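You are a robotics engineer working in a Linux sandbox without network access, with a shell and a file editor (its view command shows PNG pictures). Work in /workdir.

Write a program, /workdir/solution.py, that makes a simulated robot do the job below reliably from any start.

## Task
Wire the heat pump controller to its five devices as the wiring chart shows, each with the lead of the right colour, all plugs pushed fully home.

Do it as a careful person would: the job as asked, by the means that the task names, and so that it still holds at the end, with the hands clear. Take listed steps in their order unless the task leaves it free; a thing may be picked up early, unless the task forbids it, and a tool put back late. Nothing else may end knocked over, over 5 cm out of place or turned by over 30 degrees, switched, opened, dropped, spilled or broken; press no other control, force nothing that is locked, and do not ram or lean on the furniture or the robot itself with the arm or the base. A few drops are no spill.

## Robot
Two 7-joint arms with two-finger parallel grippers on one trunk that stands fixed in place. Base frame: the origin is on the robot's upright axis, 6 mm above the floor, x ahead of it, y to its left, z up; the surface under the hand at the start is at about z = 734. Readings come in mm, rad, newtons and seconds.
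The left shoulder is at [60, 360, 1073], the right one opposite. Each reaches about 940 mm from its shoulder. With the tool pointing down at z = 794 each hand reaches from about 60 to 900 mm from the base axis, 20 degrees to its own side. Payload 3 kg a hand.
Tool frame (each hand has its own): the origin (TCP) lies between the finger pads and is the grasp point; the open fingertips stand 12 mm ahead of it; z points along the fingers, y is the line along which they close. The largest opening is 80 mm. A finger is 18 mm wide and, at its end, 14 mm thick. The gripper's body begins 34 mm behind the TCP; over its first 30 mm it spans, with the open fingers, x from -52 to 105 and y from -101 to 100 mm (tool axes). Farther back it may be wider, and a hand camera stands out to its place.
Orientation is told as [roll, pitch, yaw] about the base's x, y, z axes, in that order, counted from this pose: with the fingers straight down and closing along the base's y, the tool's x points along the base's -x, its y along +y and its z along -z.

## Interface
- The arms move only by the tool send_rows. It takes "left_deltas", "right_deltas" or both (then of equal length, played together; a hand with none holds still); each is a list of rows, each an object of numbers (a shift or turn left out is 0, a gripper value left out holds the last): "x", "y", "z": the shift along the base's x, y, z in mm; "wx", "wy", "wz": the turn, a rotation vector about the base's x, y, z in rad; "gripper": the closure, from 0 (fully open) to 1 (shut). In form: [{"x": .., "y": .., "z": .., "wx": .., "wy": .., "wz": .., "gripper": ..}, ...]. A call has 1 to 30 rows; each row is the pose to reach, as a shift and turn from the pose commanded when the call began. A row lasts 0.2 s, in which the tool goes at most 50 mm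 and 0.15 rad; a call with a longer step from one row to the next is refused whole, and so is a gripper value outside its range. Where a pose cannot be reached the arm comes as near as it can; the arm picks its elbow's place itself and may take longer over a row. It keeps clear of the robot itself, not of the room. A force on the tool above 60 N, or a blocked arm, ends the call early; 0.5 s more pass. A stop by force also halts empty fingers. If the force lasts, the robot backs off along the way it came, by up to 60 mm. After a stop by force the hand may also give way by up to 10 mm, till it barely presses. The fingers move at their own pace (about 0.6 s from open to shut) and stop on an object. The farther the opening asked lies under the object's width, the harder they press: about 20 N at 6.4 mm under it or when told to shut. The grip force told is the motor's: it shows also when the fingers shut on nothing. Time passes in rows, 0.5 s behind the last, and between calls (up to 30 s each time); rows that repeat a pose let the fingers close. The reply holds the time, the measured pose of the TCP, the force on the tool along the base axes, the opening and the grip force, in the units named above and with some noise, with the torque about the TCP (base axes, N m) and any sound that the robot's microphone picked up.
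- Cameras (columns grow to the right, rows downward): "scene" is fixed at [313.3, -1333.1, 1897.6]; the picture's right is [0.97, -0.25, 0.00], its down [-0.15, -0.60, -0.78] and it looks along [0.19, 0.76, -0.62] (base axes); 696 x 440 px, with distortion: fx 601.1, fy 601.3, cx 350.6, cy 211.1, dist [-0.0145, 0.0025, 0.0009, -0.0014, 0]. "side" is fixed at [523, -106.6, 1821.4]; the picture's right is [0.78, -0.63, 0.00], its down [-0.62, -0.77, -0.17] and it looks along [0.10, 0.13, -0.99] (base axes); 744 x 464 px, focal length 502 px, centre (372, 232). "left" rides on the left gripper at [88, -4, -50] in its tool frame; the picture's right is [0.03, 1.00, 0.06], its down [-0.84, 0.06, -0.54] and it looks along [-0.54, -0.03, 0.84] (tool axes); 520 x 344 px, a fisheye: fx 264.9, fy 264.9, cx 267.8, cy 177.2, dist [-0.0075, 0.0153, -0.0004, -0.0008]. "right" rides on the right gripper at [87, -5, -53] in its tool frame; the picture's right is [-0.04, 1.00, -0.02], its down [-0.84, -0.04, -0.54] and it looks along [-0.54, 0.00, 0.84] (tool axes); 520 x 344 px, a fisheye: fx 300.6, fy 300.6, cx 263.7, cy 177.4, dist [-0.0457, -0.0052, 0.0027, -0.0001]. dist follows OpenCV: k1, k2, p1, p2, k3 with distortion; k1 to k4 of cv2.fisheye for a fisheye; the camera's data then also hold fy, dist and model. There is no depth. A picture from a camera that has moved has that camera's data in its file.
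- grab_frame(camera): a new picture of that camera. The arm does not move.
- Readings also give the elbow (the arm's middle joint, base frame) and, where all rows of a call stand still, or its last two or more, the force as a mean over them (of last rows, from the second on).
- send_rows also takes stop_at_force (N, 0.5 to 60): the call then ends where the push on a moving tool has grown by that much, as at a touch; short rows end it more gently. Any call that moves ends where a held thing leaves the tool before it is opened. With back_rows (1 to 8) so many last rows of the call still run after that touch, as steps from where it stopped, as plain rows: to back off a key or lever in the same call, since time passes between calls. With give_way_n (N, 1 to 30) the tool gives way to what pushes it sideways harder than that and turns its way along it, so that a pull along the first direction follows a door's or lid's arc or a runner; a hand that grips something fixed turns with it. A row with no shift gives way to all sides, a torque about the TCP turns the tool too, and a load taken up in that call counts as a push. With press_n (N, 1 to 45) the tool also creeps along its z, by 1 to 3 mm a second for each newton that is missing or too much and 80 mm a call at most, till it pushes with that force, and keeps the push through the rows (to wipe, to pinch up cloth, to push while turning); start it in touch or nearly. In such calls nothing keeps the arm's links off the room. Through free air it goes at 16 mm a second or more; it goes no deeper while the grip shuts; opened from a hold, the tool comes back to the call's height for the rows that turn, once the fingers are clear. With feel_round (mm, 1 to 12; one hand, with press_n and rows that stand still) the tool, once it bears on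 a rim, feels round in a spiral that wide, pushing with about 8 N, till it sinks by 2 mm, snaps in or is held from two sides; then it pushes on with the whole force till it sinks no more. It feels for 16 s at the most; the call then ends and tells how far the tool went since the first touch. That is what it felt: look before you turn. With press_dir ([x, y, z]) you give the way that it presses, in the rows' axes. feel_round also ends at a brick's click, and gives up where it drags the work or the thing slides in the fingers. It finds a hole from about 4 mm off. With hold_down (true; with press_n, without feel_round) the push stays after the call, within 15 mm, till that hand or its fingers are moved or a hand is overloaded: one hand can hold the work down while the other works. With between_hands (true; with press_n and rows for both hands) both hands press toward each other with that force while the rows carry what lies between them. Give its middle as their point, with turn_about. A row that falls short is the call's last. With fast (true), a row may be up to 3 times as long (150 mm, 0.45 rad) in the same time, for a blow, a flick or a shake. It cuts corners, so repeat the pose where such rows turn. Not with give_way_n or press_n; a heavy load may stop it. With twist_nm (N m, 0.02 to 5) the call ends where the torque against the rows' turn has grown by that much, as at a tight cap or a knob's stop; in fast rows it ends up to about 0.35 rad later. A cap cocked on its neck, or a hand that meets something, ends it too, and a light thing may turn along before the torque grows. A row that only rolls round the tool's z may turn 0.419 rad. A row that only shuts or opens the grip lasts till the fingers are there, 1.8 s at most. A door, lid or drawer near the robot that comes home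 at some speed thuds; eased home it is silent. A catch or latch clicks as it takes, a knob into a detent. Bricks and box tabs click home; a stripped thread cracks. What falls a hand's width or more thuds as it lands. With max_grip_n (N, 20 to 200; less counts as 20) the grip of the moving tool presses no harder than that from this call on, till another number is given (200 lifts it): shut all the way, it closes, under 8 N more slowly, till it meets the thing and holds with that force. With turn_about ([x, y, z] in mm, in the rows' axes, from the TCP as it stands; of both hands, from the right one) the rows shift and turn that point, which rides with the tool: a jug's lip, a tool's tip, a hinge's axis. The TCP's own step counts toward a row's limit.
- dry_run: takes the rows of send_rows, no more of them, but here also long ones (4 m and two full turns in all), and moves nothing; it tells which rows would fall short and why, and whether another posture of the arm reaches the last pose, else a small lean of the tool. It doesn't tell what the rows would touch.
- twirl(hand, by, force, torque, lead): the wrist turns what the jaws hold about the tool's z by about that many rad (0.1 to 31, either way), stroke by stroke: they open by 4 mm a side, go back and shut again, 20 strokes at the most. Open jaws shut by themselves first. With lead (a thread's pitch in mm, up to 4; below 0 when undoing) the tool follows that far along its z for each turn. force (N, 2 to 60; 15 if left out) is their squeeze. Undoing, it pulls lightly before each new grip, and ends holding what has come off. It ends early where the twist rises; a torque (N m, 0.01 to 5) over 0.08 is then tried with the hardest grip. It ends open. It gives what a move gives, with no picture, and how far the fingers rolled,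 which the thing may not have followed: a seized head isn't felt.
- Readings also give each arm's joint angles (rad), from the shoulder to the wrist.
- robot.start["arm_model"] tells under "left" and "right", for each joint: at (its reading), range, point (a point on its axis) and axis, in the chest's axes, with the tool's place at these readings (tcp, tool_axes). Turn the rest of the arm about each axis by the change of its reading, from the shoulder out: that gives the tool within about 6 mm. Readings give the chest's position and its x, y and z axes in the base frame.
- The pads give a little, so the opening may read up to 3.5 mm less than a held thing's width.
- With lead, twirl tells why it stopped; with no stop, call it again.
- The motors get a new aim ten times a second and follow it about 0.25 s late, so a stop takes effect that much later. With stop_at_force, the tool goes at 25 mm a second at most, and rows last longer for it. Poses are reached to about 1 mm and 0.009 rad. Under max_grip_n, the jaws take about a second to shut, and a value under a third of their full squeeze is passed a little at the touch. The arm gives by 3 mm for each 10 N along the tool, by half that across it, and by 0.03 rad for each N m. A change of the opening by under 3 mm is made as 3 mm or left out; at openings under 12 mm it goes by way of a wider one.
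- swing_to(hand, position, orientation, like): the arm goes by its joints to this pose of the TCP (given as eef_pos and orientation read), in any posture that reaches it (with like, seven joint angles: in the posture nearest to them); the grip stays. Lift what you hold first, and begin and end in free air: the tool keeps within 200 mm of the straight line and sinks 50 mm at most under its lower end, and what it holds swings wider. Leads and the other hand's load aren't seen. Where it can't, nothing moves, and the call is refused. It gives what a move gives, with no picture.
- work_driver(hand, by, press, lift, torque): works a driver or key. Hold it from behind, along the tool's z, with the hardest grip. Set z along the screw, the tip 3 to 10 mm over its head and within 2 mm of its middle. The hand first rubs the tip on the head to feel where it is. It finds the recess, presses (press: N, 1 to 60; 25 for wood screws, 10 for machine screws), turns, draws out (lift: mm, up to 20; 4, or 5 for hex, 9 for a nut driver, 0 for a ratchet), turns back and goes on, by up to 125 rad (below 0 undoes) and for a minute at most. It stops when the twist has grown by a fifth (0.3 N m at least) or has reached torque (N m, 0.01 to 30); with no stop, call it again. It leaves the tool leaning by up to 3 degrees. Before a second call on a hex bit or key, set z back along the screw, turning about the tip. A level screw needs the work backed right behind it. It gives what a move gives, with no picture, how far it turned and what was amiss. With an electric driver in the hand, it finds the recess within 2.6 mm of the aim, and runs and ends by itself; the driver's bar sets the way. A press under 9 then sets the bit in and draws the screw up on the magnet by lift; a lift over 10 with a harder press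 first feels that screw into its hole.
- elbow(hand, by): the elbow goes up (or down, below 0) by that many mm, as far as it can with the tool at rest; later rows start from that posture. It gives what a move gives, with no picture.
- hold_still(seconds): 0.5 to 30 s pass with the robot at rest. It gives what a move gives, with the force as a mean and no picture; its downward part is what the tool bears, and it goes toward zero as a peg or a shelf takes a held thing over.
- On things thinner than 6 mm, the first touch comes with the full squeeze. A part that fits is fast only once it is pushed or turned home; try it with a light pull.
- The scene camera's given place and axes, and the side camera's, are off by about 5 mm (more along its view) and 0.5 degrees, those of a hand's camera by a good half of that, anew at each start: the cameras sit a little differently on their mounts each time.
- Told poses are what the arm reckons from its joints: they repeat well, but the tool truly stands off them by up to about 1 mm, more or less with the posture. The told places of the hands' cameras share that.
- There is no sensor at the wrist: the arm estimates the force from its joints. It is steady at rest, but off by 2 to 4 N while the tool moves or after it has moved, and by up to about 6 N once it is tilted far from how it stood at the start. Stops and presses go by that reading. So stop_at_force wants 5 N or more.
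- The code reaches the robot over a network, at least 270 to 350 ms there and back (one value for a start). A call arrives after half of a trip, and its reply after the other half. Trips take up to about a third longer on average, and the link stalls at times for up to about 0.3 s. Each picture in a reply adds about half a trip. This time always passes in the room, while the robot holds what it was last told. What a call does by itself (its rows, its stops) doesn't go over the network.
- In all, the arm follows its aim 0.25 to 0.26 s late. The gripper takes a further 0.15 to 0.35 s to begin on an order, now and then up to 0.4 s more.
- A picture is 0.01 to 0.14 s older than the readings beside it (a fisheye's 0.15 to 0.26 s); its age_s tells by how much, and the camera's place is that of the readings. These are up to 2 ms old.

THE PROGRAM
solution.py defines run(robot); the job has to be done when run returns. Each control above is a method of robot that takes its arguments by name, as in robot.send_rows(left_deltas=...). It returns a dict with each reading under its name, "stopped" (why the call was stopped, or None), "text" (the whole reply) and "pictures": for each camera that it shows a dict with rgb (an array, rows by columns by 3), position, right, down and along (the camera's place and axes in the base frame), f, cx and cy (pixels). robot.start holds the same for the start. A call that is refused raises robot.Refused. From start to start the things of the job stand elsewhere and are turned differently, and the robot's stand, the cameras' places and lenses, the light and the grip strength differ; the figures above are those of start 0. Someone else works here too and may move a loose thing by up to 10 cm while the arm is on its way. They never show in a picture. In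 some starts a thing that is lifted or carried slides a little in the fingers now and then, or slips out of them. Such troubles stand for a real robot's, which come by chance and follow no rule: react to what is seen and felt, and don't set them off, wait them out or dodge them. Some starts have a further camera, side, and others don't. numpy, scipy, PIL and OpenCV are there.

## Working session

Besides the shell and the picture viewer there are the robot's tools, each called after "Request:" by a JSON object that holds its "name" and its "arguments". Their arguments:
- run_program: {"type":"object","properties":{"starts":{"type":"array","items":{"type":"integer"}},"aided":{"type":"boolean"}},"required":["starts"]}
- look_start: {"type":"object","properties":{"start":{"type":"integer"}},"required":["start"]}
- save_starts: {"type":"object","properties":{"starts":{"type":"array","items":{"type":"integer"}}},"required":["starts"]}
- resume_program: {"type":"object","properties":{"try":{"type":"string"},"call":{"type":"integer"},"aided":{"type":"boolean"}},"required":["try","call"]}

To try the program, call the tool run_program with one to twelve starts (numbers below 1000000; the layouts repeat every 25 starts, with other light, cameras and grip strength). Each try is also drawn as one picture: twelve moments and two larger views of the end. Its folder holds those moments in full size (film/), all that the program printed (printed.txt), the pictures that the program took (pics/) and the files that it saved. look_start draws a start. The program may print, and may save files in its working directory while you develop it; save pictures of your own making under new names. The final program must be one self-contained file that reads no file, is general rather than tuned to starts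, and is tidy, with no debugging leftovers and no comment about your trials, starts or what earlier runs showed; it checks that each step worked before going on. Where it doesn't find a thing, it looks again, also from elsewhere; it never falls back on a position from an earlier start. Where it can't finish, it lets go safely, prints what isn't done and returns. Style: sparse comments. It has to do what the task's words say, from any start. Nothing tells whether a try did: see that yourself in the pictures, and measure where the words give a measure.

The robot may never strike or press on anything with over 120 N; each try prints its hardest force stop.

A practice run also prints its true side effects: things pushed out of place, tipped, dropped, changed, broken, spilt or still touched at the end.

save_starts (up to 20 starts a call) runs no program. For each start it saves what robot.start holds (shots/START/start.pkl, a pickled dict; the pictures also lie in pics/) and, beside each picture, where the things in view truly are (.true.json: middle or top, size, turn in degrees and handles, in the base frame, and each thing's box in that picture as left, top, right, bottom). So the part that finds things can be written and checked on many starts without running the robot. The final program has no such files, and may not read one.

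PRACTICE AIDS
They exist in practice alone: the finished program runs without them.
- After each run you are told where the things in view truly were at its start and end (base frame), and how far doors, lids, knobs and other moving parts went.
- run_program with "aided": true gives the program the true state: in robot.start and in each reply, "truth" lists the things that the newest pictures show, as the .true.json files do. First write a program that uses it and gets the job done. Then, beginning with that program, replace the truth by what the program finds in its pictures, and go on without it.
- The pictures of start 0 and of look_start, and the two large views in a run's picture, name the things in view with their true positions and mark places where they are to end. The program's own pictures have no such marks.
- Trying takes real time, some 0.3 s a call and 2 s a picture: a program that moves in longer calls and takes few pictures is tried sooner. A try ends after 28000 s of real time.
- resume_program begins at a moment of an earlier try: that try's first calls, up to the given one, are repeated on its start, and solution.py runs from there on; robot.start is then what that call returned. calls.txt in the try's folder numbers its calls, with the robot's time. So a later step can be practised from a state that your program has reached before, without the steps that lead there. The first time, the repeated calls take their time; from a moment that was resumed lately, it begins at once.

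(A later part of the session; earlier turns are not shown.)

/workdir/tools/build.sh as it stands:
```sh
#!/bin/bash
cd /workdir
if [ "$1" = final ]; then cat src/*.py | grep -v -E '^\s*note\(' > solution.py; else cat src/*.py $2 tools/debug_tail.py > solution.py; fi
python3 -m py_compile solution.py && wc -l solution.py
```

```bash
cd /workdir && tools/build.sh final && sed -n 1,400p solution.py
```

```text
1669 solution.py
import collections
import contextlib
import copy
import functools
import itertools
import re

import cv2
import numpy as np
from scipy import ndimage
from scipy.optimize import least_squares, linear_sum_assignment
from scipy.sparse import coo_matrix
from scipy.sparse.csgraph import connected_components
from scipy.spatial import cKDTree
from scipy.spatial.transform import Rotation

HANDS = ("left", "right")
UP = np.array([0.0, 0.0, 1.0])
TOOL_DOWN = np.diag([-1.0, 1.0, -1.0])


def unit(v):
    v = np.asarray(v, float)
    return v / np.maximum(np.linalg.norm(v, axis=-1, keepdims=True), 1e-12)


def wrap(angle):
    return (angle + np.pi) % (2 * np.pi) - np.pi


def heading(v):
    return float(np.arctan2(v[1], v[0]))


def direction(yaw, rise=0.0):
    return np.array([np.cos(yaw) * np.cos(rise), np.sin(yaw) * np.cos(rise), np.sin(rise)])


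def turn(rotvec):
    return Rotation.from_rotvec(rotvec).as_matrix()


def turn_between(start, end):
    return Rotation.from_matrix(end @ start.T).as_rotvec()


def tool_axes(roll, pitch, yaw):
    return Rotation.from_euler("xyz", np.transpose([roll, pitch, yaw])).as_matrix() @ TOOL_DOWN


class View:
    """One picture with its camera model."""

    def __init__(self, picture):
        self.rgb = np.ascontiguousarray(picture["rgb"], dtype=np.uint8)
        self.height, self.width = self.rgb.shape[:2]
        self.pos = np.array(picture["position"], float)
        u, _, vt = np.linalg.svd(np.array([picture[k] for k in ("right", "down", "along")], float).T)
        self.axes = u @ vt
        self.focal = np.array([picture["f"], picture.get("fy", picture["f"])], float)
        self.centre = np.array([picture["cx"], picture["cy"]], float)
        self.fisheye = picture.get("model") == "fisheye"
        self.dist = np.array(picture.get("dist", np.zeros(5)), float)
        self.hand = self.tcp = self.tool = self.opening = self.rings = self.layers = None

    def remounted(self, mount):
        """The view with its camera shifted (mm, tool axes) and turned (mrad) on the hand."""
        view = copy.copy(self)
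        view.pos, view.axes = self.pos + self.tool @ mount[:3], self.axes @ turn(mount[3:] / 1000)
        return view

    def _bend(self, theta):
        k, t2 = self.dist, theta * theta
        return theta * (1 + t2 * (k[0] + t2 * (k[1] + t2 * (k[2] + t2 * k[3]))))

    def project(self, points):
        c = (np.asarray(points, float) - self.pos) @ self.axes
        if self.fisheye:
            r = np.maximum(np.hypot(c[..., 0], c[..., 1]), 1e-9)
            xy = c[..., :2] * (self._bend(np.minimum(np.arctan2(r, c[..., 2]), 1.5)) / r)[..., None]
        else:
            xy = c[..., :2] / np.maximum(c[..., 2:], 1e-3)
            r2 = np.minimum((xy ** 2).sum(-1, keepdims=True), 2.0)
            xy = xy * (1 + r2 * (self.dist[0] + r2 * self.dist[1]))
        return xy * self.focal + self.centre

    def rays(self, pixels):
        xy = (np.asarray(pixels, float) - self.centre) / self.focal
        r = np.maximum(np.linalg.norm(xy, axis=-1, keepdims=True), 1e-9)
        if self.fisheye:
            theta = r.copy()
            for _ in range(8):
                theta += r - self._bend(theta)
            c = np.concatenate([xy / r * np.sin(theta), np.cos(theta)], -1)
        else:
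            xy = xy / (1 + r ** 2 * (self.dist[0] + r ** 2 * self.dist[1]))
            c = unit(np.concatenate([xy, np.ones_like(r)], -1))
        return c @ self.axes.T

    def on_plane(self, pixels, point, normal=UP):
        d = self.rays(pixels)
        return self.pos + d * (((np.asarray(point) - self.pos) @ normal) / (d @ normal))[..., None]

    def sample(self, points, image=None):
        px = self.project(points).astype(np.float32)
        image = self.rgb if image is None else image
        return cv2.remap(image, px[..., 0], px[..., 1], cv2.INTER_LINEAR)


def grid(origin, right, down, xs, ys):
    return origin + np.asarray(xs)[None, :, None] * right + np.asarray(ys)[:, None, None] * down


def meet(origins, rays):
    """The point nearest to all rays."""
    across = np.eye(3) - rays[:, :, None] * rays[:, None, :]
    return np.linalg.solve(across.sum(0), np.einsum("nij,nj->i", across, origins))


# ---------------------------------------------------------------- jacks

RING_OUTER, RING_INNER = 9.2, 4.6
PORT_PITCH = 48.0
JACK_HEIGHT = 43.7


def face_axes(yaw):
    """Inward normal and rightward axis of an upright face."""
    return direction(yaw), direction(yaw - np.pi / 2)


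def ring_score(patch):
    """How much each pixel of a 1 mm grid looks like the middle of a gold ring with a dark core."""
    p = np.log(patch.astype(np.float32) + 12)
    light = cv2.GaussianBlur((p[..., 0] + p[..., 1]) / 2, (0, 0), 0.7)
    gold = light - cv2.GaussianBlur(p[..., 2], (0, 0), 0.7)
    inner, outer = [], []
    for a in np.arange(8) * np.pi / 4:
        on, off = ((round(r * np.sin(a)), round(r * np.cos(a))) for r in (7.0, 12.0))
        inner.append(np.roll(light, on, (0, 1)) - light)
        outer.append(np.roll(gold, on, (0, 1)) - np.roll(gold, off, (0, 1)))
    inner, outer = np.sort(inner, 0)[1], np.sort(outer, 0)[1]
    return np.sqrt(np.clip(inner / 0.5, 0, 1) * np.clip(outer / 0.25, 0, 1))


def fit_ring(view, point, yaw, reach=6):
    """The ring near a point, in one picture: its middle pixel, or None."""
    normal, right = face_axes(yaw)
    sight = unit(point - view.pos)
    if sight @ normal < 0.3:
        return None
    span = np.arange(-reach - 14.0, reach + 15.0)
    score = ring_score(view.sample(grid(point, right, UP, span, span)))[14:-14, 14:-14]
    score = cv2.GaussianBlur(score, (0, 0), 0.8)
    j, i = np.unravel_index(score.argmax(), score.shape)
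    if score[j, i] < 0.2:
        return None
    middle = point + (i - reach) * right + (j - reach) * UP
    corners = view.project(grid(middle, right, UP, [-12, 12], [-12, 12])).reshape(-1, 2)
    low, high = np.floor(corners.min(0)).astype(int), np.ceil(corners.max(0)).astype(int) + 1
    if low.min() < 0 or high[0] > view.width or high[1] > view.height:
        return None
    pixels = np.stack(np.meshgrid(np.arange(low[0] - 3, high[0] + 3), np.arange(low[1] - 3, high[1] + 3)), -1)
    flat = (view.on_plane(pixels, middle, normal) - middle) @ np.stack([right, UP], 1)
    used = np.linalg.norm(flat, axis=-1)[3:-3, 3:-3] < 12.0
    seen = view.rgb[low[1]:high[1], low[0]:high[0]][used].astype(float)
    soft = 0.3 * np.linalg.norm(middle - view.pos) / view.focal[0]
    if len(seen) < 60:
        return None

    def misfit(q):
        r = np.linalg.norm(flat - q[:2], axis=-1)
        discs = [cv2.GaussianBlur(np.tanh((size * q[2] - r) / (2 * soft)), (7, 7), 0.6)[3:-3, 3:-3][used]
                 for size in (RING_OUTER, RING_INNER, 0.55 * RING_INNER)]
        basis = np.stack(discs + [np.ones(len(seen))], 1)
        return (seen - basis @ np.linalg.lstsq(basis, seen, rcond=None)[0]).ravel()

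    fit = least_squares(misfit, [0, 0, 1.0], bounds=([-3, -3, 0.7], [3, 3, 1.3]), x_scale=[1, 1, 0.1], max_nfev=15)
    quality = 1 - (fit.fun ** 2).sum() / ((seen - seen.mean(0)) ** 2).sum()
    if quality < 0.82 or abs(fit.x[2] - 1) > 0.2:
        return None
    return view.project(middle + fit.x[0] * right + fit.x[1] * UP)


def spot_rings(view):
    """Rings in one picture, as points whose distance is only a guess from their size."""
    spots = []
    for depth in 90 * 1.2 ** np.arange(10):
        ys = np.arange(-1.0, 1.0, 1 / (200 + depth)) * (200 + depth)
        zs = np.arange(700.0, 880.0) - view.pos[2]
        points = grid(view.pos + [depth, 0, 0], direction(np.pi / 2), UP, ys, zs)
        score = cv2.GaussianBlur(ring_score(view.sample(points)), (0, 0), 1.2)
        peaks = (score > 0.3) & (score == cv2.dilate(score, np.ones((15, 15))))
        spots += [(score[j, i], points[j, i]) for j, i in np.argwhere(peaks)]
    found = []
    for _, point in sorted(spots, key=lambda spot: -spot[0])[:80]:
        if all(unit(point - view.pos) @ unit(other - view.pos) < np.cos(0.02) for other in found):
            pixel = fit_ring(view, point, 0.0, 2)
            if pixel is not None:
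                found.append(view.on_plane(pixel, point, direction(0)))
    return found


def find_jacks(views):
    """Rings on which several pictures agree and that stand in one row, from left to right."""
    spots = [(k, view.pos, point) for k, view in enumerate(views) for point in view.rings]
    if len(spots) < 4:
        return np.zeros((0, 3))
    owner, origins, guesses = map(np.array, zip(*spots))
    rays, ranges = unit(guesses - origins), np.linalg.norm(guesses - origins, axis=1)
    offers = []
    for pair in map(list, itertools.combinations(range(len(spots)), 2)):
        if rays[pair[0]] @ rays[pair[1]] < np.cos(0.25) and np.linalg.norm(np.subtract(*guesses[pair])) < 120:
            point = meet(origins[pair], rays[pair])
            miss = np.linalg.norm(np.cross(point - origins, rays), axis=1)
            agree = (miss < 8) & (abs(np.linalg.norm(point - origins, axis=1) / ranges - 1) < 0.25)
            offers.append((len(set(owner[agree])) - miss[agree].sum() / 16, agree))
    taken, points = np.zeros(len(spots), bool), []
    for _, agree in sorted(offers, key=lambda offer: -offer[0]):
        if len(set(owner[agree])) >= 2 and not (agree & taken).any():
            taken |= agree
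            point = meet(origins[agree], rays[agree])
            if all(np.linalg.norm(point - other) > 25 for other in points):
                points.append(point)
    points, best = np.reshape(points, (-1, 3)), np.zeros((0, 3))
    for a, b in itertools.combinations(points, 2):
        line = points[np.linalg.norm(np.cross(points - a, unit(b - a)), axis=1) < 15]
        best = line if len(line) > len(best) else best
    return best[np.argsort(-best[:, 1])]


def row_yaw(jacks):
    return -float(np.arctan(np.polyfit(jacks[:, 1], jacks[:, 0], 1)[0]))


def calibrate(views, jacks):
    """Adjusts the jacks and the mounts of both hand cameras until all pictures agree."""
    yaw = row_yaw(jacks)
    sights = []
    for view in views:
        pixels = {j: fit_ring(view, jack, yaw, 8) for j, jack in enumerate(jacks)}
        seen = [j for j in pixels if pixels[j] is not None]
        if seen:
            sights.append((view, seen, np.array([pixels[j] for j in seen])))

    def misfit(q):
        mounts, points = dict(zip(HANDS, q[:12].reshape(2, 6))), q[12:].reshape(-1, 3)
        parts = [(view.remounted(mounts[view.hand]).project(points[seen]) - pixels).ravel() / 0.4
                 for view, seen, pixels in sights]
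        return np.concatenate(parts + [q[:12] / np.tile([3, 3, 3, 6, 6, 6], 2), (points - jacks).ravel() / 30])

    q = least_squares(misfit, np.r_[np.zeros(12), jacks.ravel()], loss="soft_l1").x
    counts = np.bincount([j for _, seen, _ in sights for j in seen], minlength=len(jacks))
    return dict(zip(HANDS, q[:12].reshape(2, 6))), q[12:].reshape(-1, 3)[counts >= 3]


class Row:
    """The line of jacks: the controller's ports and the devices beside it."""

    def __init__(self, jacks):
        self.jacks = jacks
        self.yaw = row_yaw(jacks)
        self.normal, self.right = face_axes(self.yaw)
        spans = np.linalg.norm(jacks[4:] - jacks[:-4], axis=1)
        first = int(spans.argmin())
        self.ports = list(range(first, first + 5))
        self.devices = [j for j in range(len(jacks)) if j not in self.ports]
        self.scale = float(np.clip(spans[first] / 4 / PORT_PITCH, 0.9, 1.1))
        self.table = float(jacks[:, 2].mean() - JACK_HEIGHT * self.scale)
        self.depth = None

    @property
    def origin(self):
        return np.r_[self.jacks[self.ports[2], :2], self.table]

    def point(self, gap, side, height):
        """A point so far in front of the faces, to the left of the middle port and above the table."""
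        return self.origin - gap * self.normal - side * self.right + height * UP

    def gap(self, points):
        return (self.origin - points) @ self.normal

    def side(self, points):
        return (self.origin - points) @ self.right

    def blocks(self):
        """The controller, the devices and what may stand beside them, as (side, half width, height, gap)."""
        blocks = [(0.0, 132, 92, 1), (700, 300, 250, -15), (-700, 300, 250, -15)]
        for middle in self.side(self.jacks[self.devices]):
            blocks += [(middle, 32, 78, 1), (middle, 38, 140, -28)]
        return np.array(blocks) * [1, self.scale, self.scale, 1]

    def corners(self):
        return np.array([self.point(front, middle + sign * half, top - below)
                         for middle, half, top, front in self.blocks() for sign in (1, -1) for below in (0, 25)])

    def clearance(self, points):
        """How far the points are from the blocks; below 0 inside them."""
        gap, side, height = self.gap(points), self.side(points), points[..., 2] - self.table
        return np.min([np.maximum(np.maximum(gap - front, abs(side - middle) - half), height - top)
                       for middle, half, top, front in self.blocks()], 0)


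# ---------------------------------------------------------------- chart

INK_HUES = {"red": 0, "yellow": 48, "green": 135, "blue": 220}


def label_pictures(views, row, middle, half_width, half_height):
    """A label on a face, seen straight on at 2 px a mm, from the pictures that show it largest."""
    xs, ys = (np.arange(-size, size, 0.5) * row.scale for size in (half_width, half_height))
    points, patches = grid(middle, row.right, -UP, xs, ys), []
    for view in views:
        corners = view.project(points[[0, 0, -1, -1], [0, -1, -1, 0]]).astype(np.float32)
        if (corners > 0).all() and (corners < [view.width, 0.66 * view.height]).all():
            patches.append((cv2.contourArea(corners), view.sample(points).astype(np.float32).max(-1)))
    return [patch for _, patch in sorted(patches, key=lambda patch: -patch[0])[:3]]


def lettering(strip):
    """The white letters of a dark box, as dark letters with a narrow margin."""
    grey = strip.mean(-1)
    ground, ink = np.percentile(grey, [20, 97])
    rows, columns = np.nonzero(grey > (ground + ink) / 2 - 1e-3)
    letters = grey[rows.min():rows.max() + 1, columns.min():columns.max() + 1]
    return -np.pad(letters, len(letters) // 8, constant_values=ground)


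def likeness(letters, patches):
    scores = [0.0, 0.0]
    for patch in patches:
        best = 0.0
        for height, stretch in itertools.product(range(14, len(patch) - 3), (0.97, 1.03)):
            width = round(height * stretch * letters.shape[1] / letters.shape[0])
            if max(width, height) > 0.35 * patch.shape[1] and width < patch.shape[1]:
                template = cv2.resize(letters, (width, height), interpolation=cv2.INTER_AREA)
                best = max(best, cv2.matchTemplate(patch, template, cv2.TM_CCOEFF_NORMED).max())
        scores.append(best)
    return np.mean(sorted(scores)[-2:])


def line_colour(strip):
    profile = np.median(strip, 1) / np.percentile(strip, 85, axis=(0, 1))
    ink = profile[np.argmax(np.ptp(profile, axis=1))]
    if np.ptp(ink) < 0.12:
        return "white"
    hue = cv2.cvtColor(np.float32([[ink]]), cv2.COLOR_RGB2HSV)[0, 0, 0]
    return min(INK_HUES, key=lambda name: abs(wrap(np.radians(hue - INK_HUES[name]))))


def chart_lines(view, row):
    """Each line of the chart in one picture: its digit, the colour of its lead and its device name."""
    tops, digit, line, name = 6 + 35 * np.arange(5), (8, 45), (45, 226), (226, 352)
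    layout = np.ones((178, 359), np.float32)
    for top, (left, right) in itertools.product(tops, (digit, name)):
        layout[top:top + 29, left:right] = 0
        layout[top + 5:top + 24, left + 11:right - 11] = 0.4
    xs, ys = np.arange(-330, 330, 0.5), np.arange(-180, 180, 0.5)
    rgb = view.sample(grid(row.point(-150, 0, 200), row.right, -direction(row.yaw, 1.14), xs, ys)).astype(np.float32)
    grey = cv2.blur(rgb.mean(-1), (3, 3))[::2, ::2].copy()
    matches = []
    for size in 1.03 ** np.arange(-8, 9):
        _, score, _, corner = cv2.minMaxLoc(cv2.matchTemplate(
            grey, cv2.resize(layout, None, fx=size, fy=size), cv2.TM_CCOEFF_NORMED))
        matches.append((score, size, corner))
    _, size, (x, y) = max(matches)
    try:
        score, warp = cv2.findTransformECC(layout, grey, np.float32([[size, 0, x], [0, size, y], [0, 0, 1]]),
                                           cv2.MOTION_HOMOGRAPHY, (3, 60, 1e-5), None, 7)
    except cv2.error:
        return []
    if score < 0.5:
        return []
    double = np.diag([2.0, 2.0, 1.0])
    flat = cv2.warpPerspective(rgb, double @ np.linalg.inv(double @ warp), (2 * 359, 2 * 178))

    def cell(top, span):
        return flat[2 * top + 6:2 * top + 53, 2 * span[0] + 7:2 * span[1] - 7]

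    return [(lettering(cell(top, digit)), line_colour(cell(top, line)), lettering(cell(top, name))) for top in tops]


def read_chart(views, row):
    """The port and the device's jack for each colour, or None where the chart cannot be read."""
    labels = ([label_pictures(views, row, row.jacks[j] + 27 * row.scale * UP, 13, 13) for j in row.ports],
              [label_pictures(views, row, row.jacks[j] + 21.5 * row.scale * UP, 28, 10) for j in row.devices])
    readings = []
    for view in sorted(views, key=lambda view: -view.axes[2, 2])[:2]:
        lines = chart_lines(view, row)
        if len({colour for _, colour, _ in lines}) == 5:
            digits, colours, names = zip(*lines)
            tables = [np.array([[likeness(letters, label) for label in shown] for letters in written])
                      for written, shown in zip((digits, names), labels)]
            ports, devices = (linear_sum_assignment(-table)[1] for table in tables)
            score = min(tables[0][range(5), ports].mean(), tables[1][range(5), devices].mean())
            readings.append((score, {colour: (row.ports[port], row.devices[device])
                                     for colour, port, device in zip(colours, ports, devices)}))
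    score, wiring = max(readings, key=lambda reading: reading[0], default=(0, None))
    return wiring if score > 0.62 else None
```

```bash
cd /workdir && sed -n 400,880p solution.py
```

```text
# ---------------------------------------------------------------- leads

COLOURS = ("red", "green", "blue", "yellow", "white")
TINTS = {"red": (1, -1, 0), "green": (-1, 1, 0), "blue": (-1, 0, 1), "yellow": (0.5, 0.5, -1), "white": (0.3, 0.3, 0.4)}
DARK, BARE, ANY_LEAD, SHOWN = range(5, 9)


def ramp(value, low, high):
    return np.clip((value - low) / (high - low), 0, 1)


def beside_hand(view):
    """The pixels that the gripper does not hide."""
    mask = np.zeros((view.height, view.width), np.uint8)
    mask[1:-1, 1:-1] = 1
    half = view.opening / 2
    for sign in (1, -1):
        for ys, zs in (((half - 1, half + 16), (-8, 13)), ((half - 1, half + 30), (-34, -4))):
            corners = np.array(list(itertools.product((-11, 11), sign * np.array(ys), zs))) @ view.tool.T + view.tcp
            cv2.fillConvexPoly(mask, cv2.convexHull(np.int32(view.project(corners))), 0)
    rim = view.project(np.array([[22, y, -32] for y in range(-100, 101, 20)]) @ view.tool.T + view.tcp)
    cv2.fillPoly(mask, [np.int32(np.r_[rim, rim[[-1, 0]] + [0, view.height]])], 0)
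    return mask * (cv2.erode(cv2.blur(view.rgb.max(-1), (9, 9)), np.ones((15, 15))) > 5)


def classify(view, row):
    """Gives the view layers, 0 to 1, for each colour of lead, for black and for bare table."""
    shown = beside_hand(view)
    spots = grid(row.origin, row.right, -row.normal, np.arange(-500, 500, 8), np.arange(20, 250, 8))
    on_table = view.sample(spots)[view.sample(spots, shown) > 0]
    table = np.median(on_table if len(on_table) > 40 else view.rgb[shown > 0], 0)
    smooth = cv2.GaussianBlur(np.float32(view.rgb), (0, 0), 0.6)
    r, g, b = np.log((smooth + 8) / np.float32(table + 8)).transpose(2, 0, 1)
    warm, cold = r - g, b - g
    leads = [ramp(warm + 0.35 * cold, 0.42, 0.85),
             ramp(np.minimum(-warm, -cold), 0.07, 0.35),
             ramp(cold - 0.3 * warm, 0.14, 0.42),
             ramp(-cold, 0.35, 0.8) * ramp(warm, 0, 0.15) * ramp(-cold - warm, -0.1, 0.1) * ramp(r, -0.2, 0.1),
             ramp(r, 0.25, 0.55) * ramp(b, -0.12, 0.08) * ramp(warm, 0.04, 0.12) * ramp(warm, 0.65, 0.5)]
    bare = ramp(np.hypot(warm, cold), 0.2, 0.08) * ramp(g, 0.55, 0.3)
    dark = ramp(np.maximum(np.maximum(r - 0.3, g), b), -0.3, -0.75) * (1 - np.max(leads, 0)) * (1 - 0.6 * bare)
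    view.layers = np.float32(np.stack(leads + [dark, bare, np.max(leads, 0), shown]) * shown)
    return view


def trace_colour(views, row, colour):
    """Points along the middle of everything thin that has this colour, and how thick it is there."""
    layer = COLOURS.index(colour)
    heights = np.arange(-29.0, 135.0, 1.5)
    votes = []
    for view in views:
        hit = cv2.dilate(0.7 * view.layers[layer] + 0.3 * view.layers[ANY_LEAD], np.ones((3, 3)))
        votes.append((cv2.GaussianBlur(hit, (0, 0), 1.6) - 0.3) * view.layers[SHOWN])
    cloud = [np.zeros((0, 5))]
    for source, view in enumerate(views):
        depth = cv2.distanceTransform(np.uint8(view.layers[layer] > 0.4), cv2.DIST_L2, 5)
        smooth = cv2.GaussianBlur(depth, (0, 0), 1.0)
        crests = sum((smooth > np.roll(smooth, (j, i), (0, 1))) & (smooth >= np.roll(smooth, (-j, -i), (0, 1)))
                     for j, i in ((0, 1), (1, 0), (1, 1), (1, -1)))
        pixels = np.argwhere((crests >= 2) & (depth > 0))[:, ::-1]
        pixels = pixels[view.rays(pixels)[:, 2] < -0.45]
        if not len(pixels):
            continue
        rays = view.rays(pixels)
        ranges = (row.table + heights - view.pos[2]) / rays[:, 2:]
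        points = view.pos + ranges[..., None] * rays[:, None]
        support = sum(other.sample(points, vote) for other, vote in zip(views, votes) if other is not view)
        support *= (heights > 0) | (row.gap(points) > row.depth)
        best = np.arange(len(rays)), np.argmax(support - 0.002 * abs(heights), axis=1)
        radii = (depth[pixels[:, 1], pixels[:, 0]] - 0.5) * ranges[best] / view.focal[0]
        kept = (support[best] > 0.5) & (radii < 16) & (row.clearance(points[best]) > 2) & (row.gap(points[best]) > -60)
        cloud.append(np.c_[points[best], radii, np.full(len(rays), source)][kept])
    cloud = np.concatenate(cloud)
    cloud = cloud[cKDTree(cloud[:, :3]).query_ball_point(cloud[:, :3], 4.0, return_length=True) >= 5]
    cloud = cloud[credible(cloud[:, :3], cloud[:, 4].astype(int), row)]
    return cloud[:, :3], cloud[:, 3]


def credible(points, sources, row):
    """Which points belong to a long strand that rests on the table, hangs from a jack or shows in three views."""
    pairs = cKDTree(points).query_pairs(12.0, output_type="ndarray")
    count, strands = connected_components(coo_matrix((np.ones(len(pairs)), pairs.T), (len(points),) * 2), False)
    borne = (abs(points[:, 2] - row.table - 7) < 9) | (cKDTree(row.jacks - 50 * row.normal).query(points)[0] < 12)
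    real = np.zeros(len(points), bool)
    for strand in strands == np.arange(count)[:, None]:
        witnesses = (np.bincount(sources[strand & (row.gap(points) > 15)]) >= 20).sum()
        real[strand] = (borne[strand].any() or witnesses >= 3) and np.linalg.norm(np.ptp(points[strand], axis=0)) > 40
    return borne | (cKDTree(points[real]).query(points)[0] < 30)


def thinned(points, spacing):
    """One mean point for each occupied cell."""
    cell = np.unique(np.floor(points / spacing), axis=0, return_inverse=True)[1].ravel()
    return np.stack([np.bincount(cell, column) for column in points.T], 1) / np.bincount(cell)[:, None]


class Plug:
    """A plug: the middle of its coloured body, and the way that its pin points."""

    def __init__(self, colour, centre, axis, score=1.0):
        self.colour, self.centre, self.axis, self.score = colour, centre, axis, score
        self.rise = float(np.arcsin(axis[2])) if abs(axis[2]) > 0.1 else 0.0

    def spine(self, start=-18.0, end=27.0):
        return self.centre + np.linspace(start, end, 10)[:, None] * self.axis

    def distance(self, points):
        offset = points - self.centre
        return np.linalg.norm(offset - np.clip(offset @ self.axis, -18, 27)[..., None] * self.axis, axis=-1)


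def plug_marks():
    """Spots on and round a plug (along, across, toward the eye) and what colour, black and table count there."""
    marks = [(s, u, np.sqrt(49 - u * u), 1.0, -0.3, -0.3) for s in (-8, 0, 8.5) for u in (-5.5, 0, 5.5)]
    marks += [(s, 0, r, -1.0, 2.0, -0.5) for s, r in ((-13, 4), (-15, 3.6), (-17, 3.3))]
    marks += [(s, 0, 2, 0.7, 0, -0.3) for s in (-23, -27)]
    marks += [(s, u, np.sqrt(59 - u * u), -0.6, 0, -0.6) for s in (13.5, 18) for u in (-5.5, 0, 5.5)]
    marks += [(s, 0, 1.7, 0, 0, -0.6) for s in (23, 27)]
    marks += [(s, sign * u, 0, -0.35, -0.15, 0.15) for sign in (1, -1)
              for s, u in ((-25, 6), (-17, 7), (-6, 9.5), (6, 9.5), (16, 10.5), (26, 6))]
    return np.array(marks)


PLUG_MARKS = plug_marks()


def plug_scores(views, row, colour, centres, axes):
    """How well the pictures show a plug in each of these places; about 1 at best."""
    spots, weights = PLUG_MARKS[:, :3, None] * row.scale, PLUG_MARKS[:, 3:].copy()
    if colour == "white":
        weights[PLUG_MARKS[:, 0] > 11, 0] *= 0.2
    total, count = 0.0, 0.1 * len(views)
    for view in views:
        sight = view.pos - centres
        across = np.cross(axes, unit(sight))
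        clarity = (across ** 2).sum(-1) * np.minimum(300 / np.linalg.norm(sight, axis=-1), 1.5) ** 2
        across = unit(across)
        points = centres[:, None] + sum(spots[:, k] * way[:, None]
                                        for k, way in enumerate((axes, across, np.cross(across, axes))))
        seen = view.sample(points, np.dstack(view.layers[[COLOURS.index(colour), DARK, BARE, SHOWN]]))
        total = total + clarity * (seen[..., :3] * weights).sum((1, 2))
        count = count + clarity * seen[..., 3].mean(1)
    return total / count / 14


def search(rate, guess, spreads):
    """The parameters round a guess that are rated best, and their rating."""
    random = np.random.default_rng(0)
    mean, scatter = np.asarray(guess, float), np.diag(spreads) ** 2
    for _ in range(9):
        trials = random.multivariate_normal(mean, scatter, 160, method="cholesky")
        ratings = rate(trials)
        best = trials[np.argsort(-ratings)[:20]]
        scatter = 0.2 * scatter + 0.8 * (best - mean).T @ (best - mean) / len(best)
        mean = best.mean(0)
    return mean, float(ratings.max())


def refine_plug(views, row, plug):
    def rate(q):
        q[:, 2] = np.maximum(q[:, 2], row.table + 5.5 + 12 * abs(np.sin(q[:, 4])))
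        return plug_scores(views, row, plug.colour, q[:, :3], direction(q[:, 3], q[:, 4]).T) - 0.1 * abs(q[:, 4])

    q, rating = search(rate, np.r_[plug.centre, heading(plug.axis), np.arcsin(plug.axis[2])], [3, 3, 3, 0.2, 0.15])
    return Plug(plug.colour, q[:3], direction(*q[3:]), rating + 0.1 * abs(q[4]))


def held_plug(view, row, guess):
    """The plug between the pads, from the outline of its coloured body."""
    tint = np.log(np.float32(view.rgb) + 10) @ np.float32(TINTS[guess.colour])
    rims = [(-9.6, 7.0, angle, 1) for angle in np.linspace(-np.pi - 0.2, 0.2, 16) if abs(np.cos(angle)) > 0.4]
    rims += [(10.25, 7.0, angle, 1) for angle in np.linspace(0, np.pi, 14)]
    rims += [(-10.25, 4.5, angle, -1) for angle in np.linspace(-0.2, np.pi + 0.2, 12)]
    along, radius, angle, outward = np.array(rims).T[..., None]

    def places(q):
        return guess.centre + q[..., :3] @ [row.normal, row.right, UP], direction(row.yaw + 0 * q[..., 3], q[..., 3]).T

    def rate(q):
        centres, axes = (part[:, None] for part in places(q))
        radial = np.cos(angle) * row.right + np.sin(angle) * np.cross(row.right, axes)
        edges = 0.0
        for width in (0.5, 1.2):
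            on, off = (view.sample(centres + row.scale * (along * axes + (radius + step) * radial), tint)
                       for step in (-width * outward, width * outward))
            edges = edges + np.tanh((on - off) / 0.5).mean(1) / 2
        return edges - 0.01 * ((q / [5, 1, 3, 0.12]) ** 2).sum(1)

    q, rating = search(rate, search(rate, np.zeros(4), [5, 0.7, 2.5, 0.08])[0], [2, 0.3, 0.7, 0.05])
    q[3] -= 0.035 * (guess.colour == "white")  # a white body merges with the bright sleeve
    return Plug(guess.colour, *places(q), rating)


def guess_plugs(views, row, colour, thick_points):
    """Rough fits round the places where a lead looks thick, the best first."""
    if not len(thick_points):
        return []
    seeds = thinned(thick_points, 4.0)[:300]
    seeds = np.concatenate([seeds + shift for shift in ([0, 0, 0], [5, 0, 0], [-5, 0, 0], [0, 5, 0], [0, -5, 0])])
    ways = np.array([direction(yaw, rise) for rise, count in ((0, 24), (0.5, 12), (-0.5, 12), (-1.0, 8))
                     for yaw in np.arange(count) * 2 * np.pi / count])
    guesses = []
    for part in np.array_split(thinned(seeds, 3.5), 4):
        if len(part):
            scores = plug_scores(views, row, colour, np.repeat(part, len(ways), 0), np.tile(ways, (len(part), 1)))
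            guesses += [Plug(colour, seed, ways[line.argmax()], line.max())
                        for seed, line in zip(part, scores.reshape(len(part), -1))]
    return sorted(guesses, key=lambda plug: -plug.score)


def find_plugs(views, row, guesses, known, earlier):
    """The plugs of one lead besides the known ones; one that lies where it lay before may be partly hidden."""
    def apart(plug, others, room):
        return all(np.linalg.norm(plug.centre - other.centre) > room for other in others)

    def belief(plug):
        return plug.score + 0.16 * (not apart(plug, earlier, 4))

    def possible(plug):
        """A labelled housing can look like a plug; a real one lies low and in a place of its own."""
        limit = min(4 * row.clearance(plug.centre), 70)
        return plug.centre[2] - row.table < limit and all(other.distance(plug.centre) > 11.5 for other in known)

    tried, fitted, plugs = [], [], []
    for guess in guesses:
        if guess.score > 0.15 and len(fitted) < 6 and apart(guess, tried + fitted, 8) and possible(guess):
            tried.append(guess)
            fitted.append(refine_plug(views, row, guess))
    fitted += [refine_plug(views, row, plug) for plug in earlier if apart(plug, fitted, 4)]
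    for plug in sorted(fitted, key=belief, reverse=True):
        if belief(plug) > 0.42 and apart(plug, plugs, 11.5) and possible(plug):
            plugs.append(plug)
    return plugs[:2 - len(known)]


def follow_cord(path, way, cord):
    """The path carried on along the cord, by points 6 mm apart."""
    path, blind = list(path), 0
    while len(path) < 66 and blind < 5:
        offset = cord - path[-1]
        ahead, aside = offset @ way, np.linalg.norm(np.cross(offset, way), axis=1)
        near = (ahead > 4) & (ahead < 15) & (aside < 2.5 + 0.55 * ahead)
        blind = 0 if near.any() else blind + 1
        if near.any():
            way = unit(np.exp(-(aside[near] / ahead[near] / 0.5) ** 2) @ offset[near])
        path.append(path[-1] + 6 * way)
    return np.array(path[:len(path) - blind])


def table_depth(views, row):
    """How far the table reaches in front of the faces."""
    gaps = np.arange(400.0, 150.0, -2)
    spots = grid(row.origin, -row.normal, row.right, gaps, np.arange(-400, 400, 8))
    bare, shown = (sum(view.sample(spots, view.layers[layer]) for view in views).sum(0) for layer in (BARE, SHOWN))
    return float(gaps[np.argmax(bare > 0.7 * shown + 10)])


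def runs_over_edge(view, row, colour, side):
    """Whether a cord leaves the table's front edge, near a place along the row, and does not come back."""
    rim = grid(row.point(row.depth, side, 2), row.right, row.normal, np.arange(-240, 240), [-7, 3, 7, 11])
    hits = view.sample(rim, view.layers[COLOURS.index(colour)]) > 0.25
    beyond, *before = (ndimage.label(ndimage.binary_closing(line, iterations=2))[1] for line in hits)
    return beyond > 0 and np.median(before) == 1


def draped_finger(view, bare_picture):
    """The finger that a cord lies across, as the sign of its y in tool axes, or 0. Bare fingers are grey and black."""
    outline = [(x, 40) for x in range(2, 9)] + [(9, y) for y in range(40, 51)]
    spots = np.array([[(x, sign * y, z) for x, y in outline for z in range(-7, 5)] for sign in (1, -1)])
    spots = spots @ view.tool.T + view.tcp
    before = view.sample(spots, cv2.dilate(bare_picture.max(-1), np.ones((3, 3)))) + 10.0
    black, now = before < 1.3 * np.percentile(before, 40), view.sample(spots, cv2.blur(view.rgb, (3, 3))) + 10.0
    shade = np.log(now / np.median(now[black], 0))
    shares = ((np.ptp(shade, axis=-1) > 0.5) | black & (shade.min(-1) > 0.7)).mean(1)
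    return (1, -1)[shares.argmax()] * bool(shares.max() > 0.08)


def plug_at_jack(views, row, colour, jack):
    """The plug that stands straight in this jack, if there is one."""
    centres = row.jacks[jack] - np.arange(15.0, 32.0, 0.2)[:, None] * row.normal
    scores = plug_scores(views, row, colour, centres, np.tile(row.normal, (len(centres), 1)))
    plug = Plug(colour, centres[ndimage.gaussian_filter1d(scores, 4).argmax()], row.normal, float(scores.max()))
    if plug.score > 0.22 and row.gap(plug.centre) > 25:
        free = refine_plug(views, row, plug)
        aside = np.linalg.norm(np.cross(free.centre - plug.centre, row.normal))
        if free.score > max(plug.score + 0.1, 0.45) and aside > 2.5:
            return None
    return plug if plug.score > 0.22 else None


class Scene:
    """The leads as a set of pictures shows them."""

    def __init__(self, views, row, wiring, earlier):
        self.plugged, self.loose, self.cords = {}, [], {}
        for colour, jacks in wiring.items():
            fits = {jack: plug_at_jack(views, row, colour, jack) for jack in jacks}
            plugged = {jack: plug for jack, plug in fits.items() if plug}
            points, radii = trace_colour(views, row, colour)
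            self.plugged.update(plugged)
            if len(plugged) < 2:
                self.loose += find_plugs(views, row, guess_plugs(views, row, colour, points[radii > 4.2]),
                                         list(plugged.values()), [plug for plug in earlier if plug.colour == colour])
            self.cords[colour] = thinned(points, 3.0)
        for plug in self.plugs:
            for colour, spine in ((plug.colour, plug.spine()), ("white", plug.spine(12))):
                self.cords[colour] = self.cords[colour][cKDTree(spine).query(self.cords[colour])[0] > 10.5]

    @property
    def plugs(self):
        return self.loose + list(self.plugged.values())

    @functools.lru_cache(16)
    def path(self, plug):
        """The cord from a plug on; that of a seated plug is also taken up again beyond a tight curl."""
        cord = self.cords[plug.colour]
        path = follow_cord([plug.centre - 20 * plug.axis], -plug.axis, cord)
        if plug in self.loose:
            return path
        beyond = cord[(cKDTree(path).query(cord)[0] > 18) & (np.linalg.norm(cord - path[-1], axis=1) < 45)]
        leaps = (follow_cord([*path, point], unit(point - path[-1]), cord) for point in beyond)
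        return max((longer for longer in leaps if len(longer) > len(path) + 6), key=len, default=path)

    @functools.lru_cache(16)
    def overpasses(self, plug):
        """For each other lead, at what distances behind this plug it lies across the plug's half of the lead."""
        line = np.r_[plug.centre - np.arange(-28, 20, 6)[:, None] * plug.axis, self.path(plug)[:36]]
        lengths, places = 6.0 * np.arange(len(line)) - 28, {}
        for colour, cord in self.cords.items():
            apart = np.linalg.norm(line[:, None, :2] - cord[:, :2], axis=-1)
            higher = ((cord[:, 2] - line[:, 2:]) * (apart < 10)).sum(1) > 0
            over = higher & (apart.min(1, initial=99) < 4.5) & (colour != plug.colour)
            places[colour] = lengths[over & ~np.r_[over[1:], False] & ~np.r_[over[2:], False, False]]
        return places


# ---------------------------------------------------------------- arms

SIDE = {"left": 1, "right": -1}
OTHER = {"left": "right", "right": "left"}
FULL_OPENING = 80.0
POSE_TOLERANCE = np.repeat([1.5, 0.015], 3)


def pose(position, yaw=0.0, lean=0.0):
    """Position, roll, pitch and yaw; with a lean above 0 the fingers point forward."""
    return np.r_[position, 0.0, -lean, yaw]


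def shifted(start, shift):
    return start + np.r_[shift, 0, 0, 0]


def rest_pose(hand):
    return pose([470, 480 * SIDE[hand], 1040])


def reach(hand, poses):
    """The poses with their yaw brought into the wrist's range, and how many mm the arm has to spare."""
    poses = np.array(poses, float, ndmin=2)
    fingers = tool_axes(*poses[:, 3:].T)[:, :, 2]
    flange = poses[:, :3] - 207 * fingers - [60, 360 * SIDE[hand], 1073]
    wrist = flange - 88 * unit(flange - fingers * (flange * fingers).sum(1, keepdims=True))
    middle = np.arctan2(flange[:, 1], flange[:, 0]) - SIDE[hand] * np.pi / 4
    poses[:, 5] = middle + wrap(poses[:, 5] - middle)
    return poses, np.where(abs(poses[:, 5] - middle) < 2.76, 697 - np.linalg.norm(wrist, axis=1), -100)


def within_reach(hand, goal):
    for _ in range(40):
        if reach(hand, goal)[1][0] < 5:
            goal = shifted(goal, 5 * unit([-150, 360 * SIDE[hand] - goal[1], 0]))
    return goal


class Arms:
    """Moves the hands through absolute poses and takes pictures with their cameras."""

    def __init__(self, robot):
        self.robot = robot
        self.reply = robot.start
        self.aim = {hand: self.measured(hand, 0.0) for hand in HANDS}
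        self.mounts = {hand: np.zeros(6) for hand in HANDS}
        self.sounds = []
        self.brackets, self.first_pictures = {}, {}
        for hand in HANDS:
            view = View(robot.grab_frame(camera=hand)["pictures"][hand])
            self.first_pictures[hand] = view.rgb
            self.brackets[hand] = (view.axes.T @ tool_axes(*self.aim[hand][3:]),
                                   (self.aim[hand][:3] - view.pos) @ view.axes)

    def measured(self, hand, near_yaw=None):
        now = np.r_[self.reply[hand + "_eef_pos"], self.reply[hand + "_orientation"]].astype(float)
        near_yaw = self.aim[hand][5] if near_yaw is None else near_yaw
        now[5] = near_yaw + wrap(now[5] - near_yaw)
        return now

    def force(self, hand):
        return np.array(self.reply[hand + "_wrist_force"], float)

    def opening(self, hand):
        return float(self.reply[hand + "_grip_width"])

    def send(self, **arguments):
        self.reply = self.robot.send_rows(**arguments)
        self.sounds += re.findall("snap|pop", str(self.reply.get("heard")))

    def move(self, hand, *poses, **options):
        return self.move_together({hand: poses}, **options)

    def move_together(self, paths, opening=None, step=45.0, rest=1, touching=False, **options):
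        """Runs each hand through its poses. Tells whether they got there unhindered."""
        tracks = {}
        for hand, poses in paths.items():
            track, last = [], self.aim[hand]
            for goal in poses:
                change = goal - last
                count = int(max(np.linalg.norm(change[:3]) / step, np.linalg.norm(change[3:]) / 0.12)) + 1
                track += [last + change * (k + 1) / count for k in range(count)]
                last = goal
            tracks[hand] = track or [last]
        length = max(map(len, tracks.values())) + rest
        for first in range(0, length, 24):
            rows = {}
            for hand, track in tracks.items():
                part = [track[min(k, len(track) - 1)] for k in range(first, min(first + 24, length))]
                rows[hand + "_deltas"] = [self._row(self.aim[hand], goal, opening) for goal in part]
            self.send(**rows, **options)
            hindered = bool(self.reply["stopped"]) or "out of reach" in self.reply["text"]
            astray = False
            for hand, track in tracks.items():
                self.aim[hand] = track[min(first + 24, len(track)) - 1].copy()
                error = self.measured(hand) - self.aim[hand]
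                close = np.linalg.norm(error[:3]) < 4.5 and np.linalg.norm(error[3:]) < 0.028
                astray |= hindered and not close
                if hindered:
                    self.aim[hand] += error
                elif not touching and (close or np.linalg.norm(self.force(hand)) < 8):
                    self.aim[hand] += error * np.where(abs(error) > POSE_TOLERANCE, 1.0, 0.25)
            if self.reply["stopped"] or astray:
                return False
        return True

    def straighten(self, hand):
        """Brings an elbow that has wandered sideways back over the arm."""
        if abs(self.reply[hand + "_joint angles"][2]) > 0.55:
            rest, outward = rest_pose(hand), 0.28 * SIDE[hand]
            with contextlib.suppress(self.robot.Refused):
                self.reply = self.robot.swing_to(hand=hand, position=rest[:3].tolist(), orientation=rest[3:].tolist(),
                                                 like=[outward, -0.3, 0, 2.4, 0, 1.0, outward])
                self.aim[hand] = self.measured(hand, 0.0)

    def feel_for_hole(self, hand, way):
        self.send(**{hand + "_deltas": [{}] * 5}, press_n=12, press_dir=list(map(float, way)), feel_round=5)
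        self.aim[hand] = self.measured(hand)

    @staticmethod
    def _row(start, goal, opening):
        change = np.r_[goal[:3] - start[:3], turn_between(tool_axes(*start[3:]), tool_axes(*goal[3:]))]
        row = dict(zip(("x", "y", "z", "wx", "wy", "wz"), map(float, change)))
        if opening is not None:
            row["gripper"] = float(np.clip(1 - opening / FULL_OPENING, 0, 1))
        return row

    def look(self, hand):
        view = View(self.robot.grab_frame(camera=hand)["pictures"][hand])
        axes, offset = self.brackets[hand]
        view.hand, view.tool, view.tcp = hand, view.axes @ axes, view.pos + view.axes @ offset
        view.opening = self.opening(hand)
        return view.remounted(self.mounts[hand])

    def look_from(self, poses):
        paths = {hand: [within_reach(hand, goal)] for hand, goal in poses.items()}
        self.move_together(paths, opening=FULL_OPENING, rest=2)
        return [self.look(hand) for hand in poses]


# ---------------------------------------------------------------- planning
```

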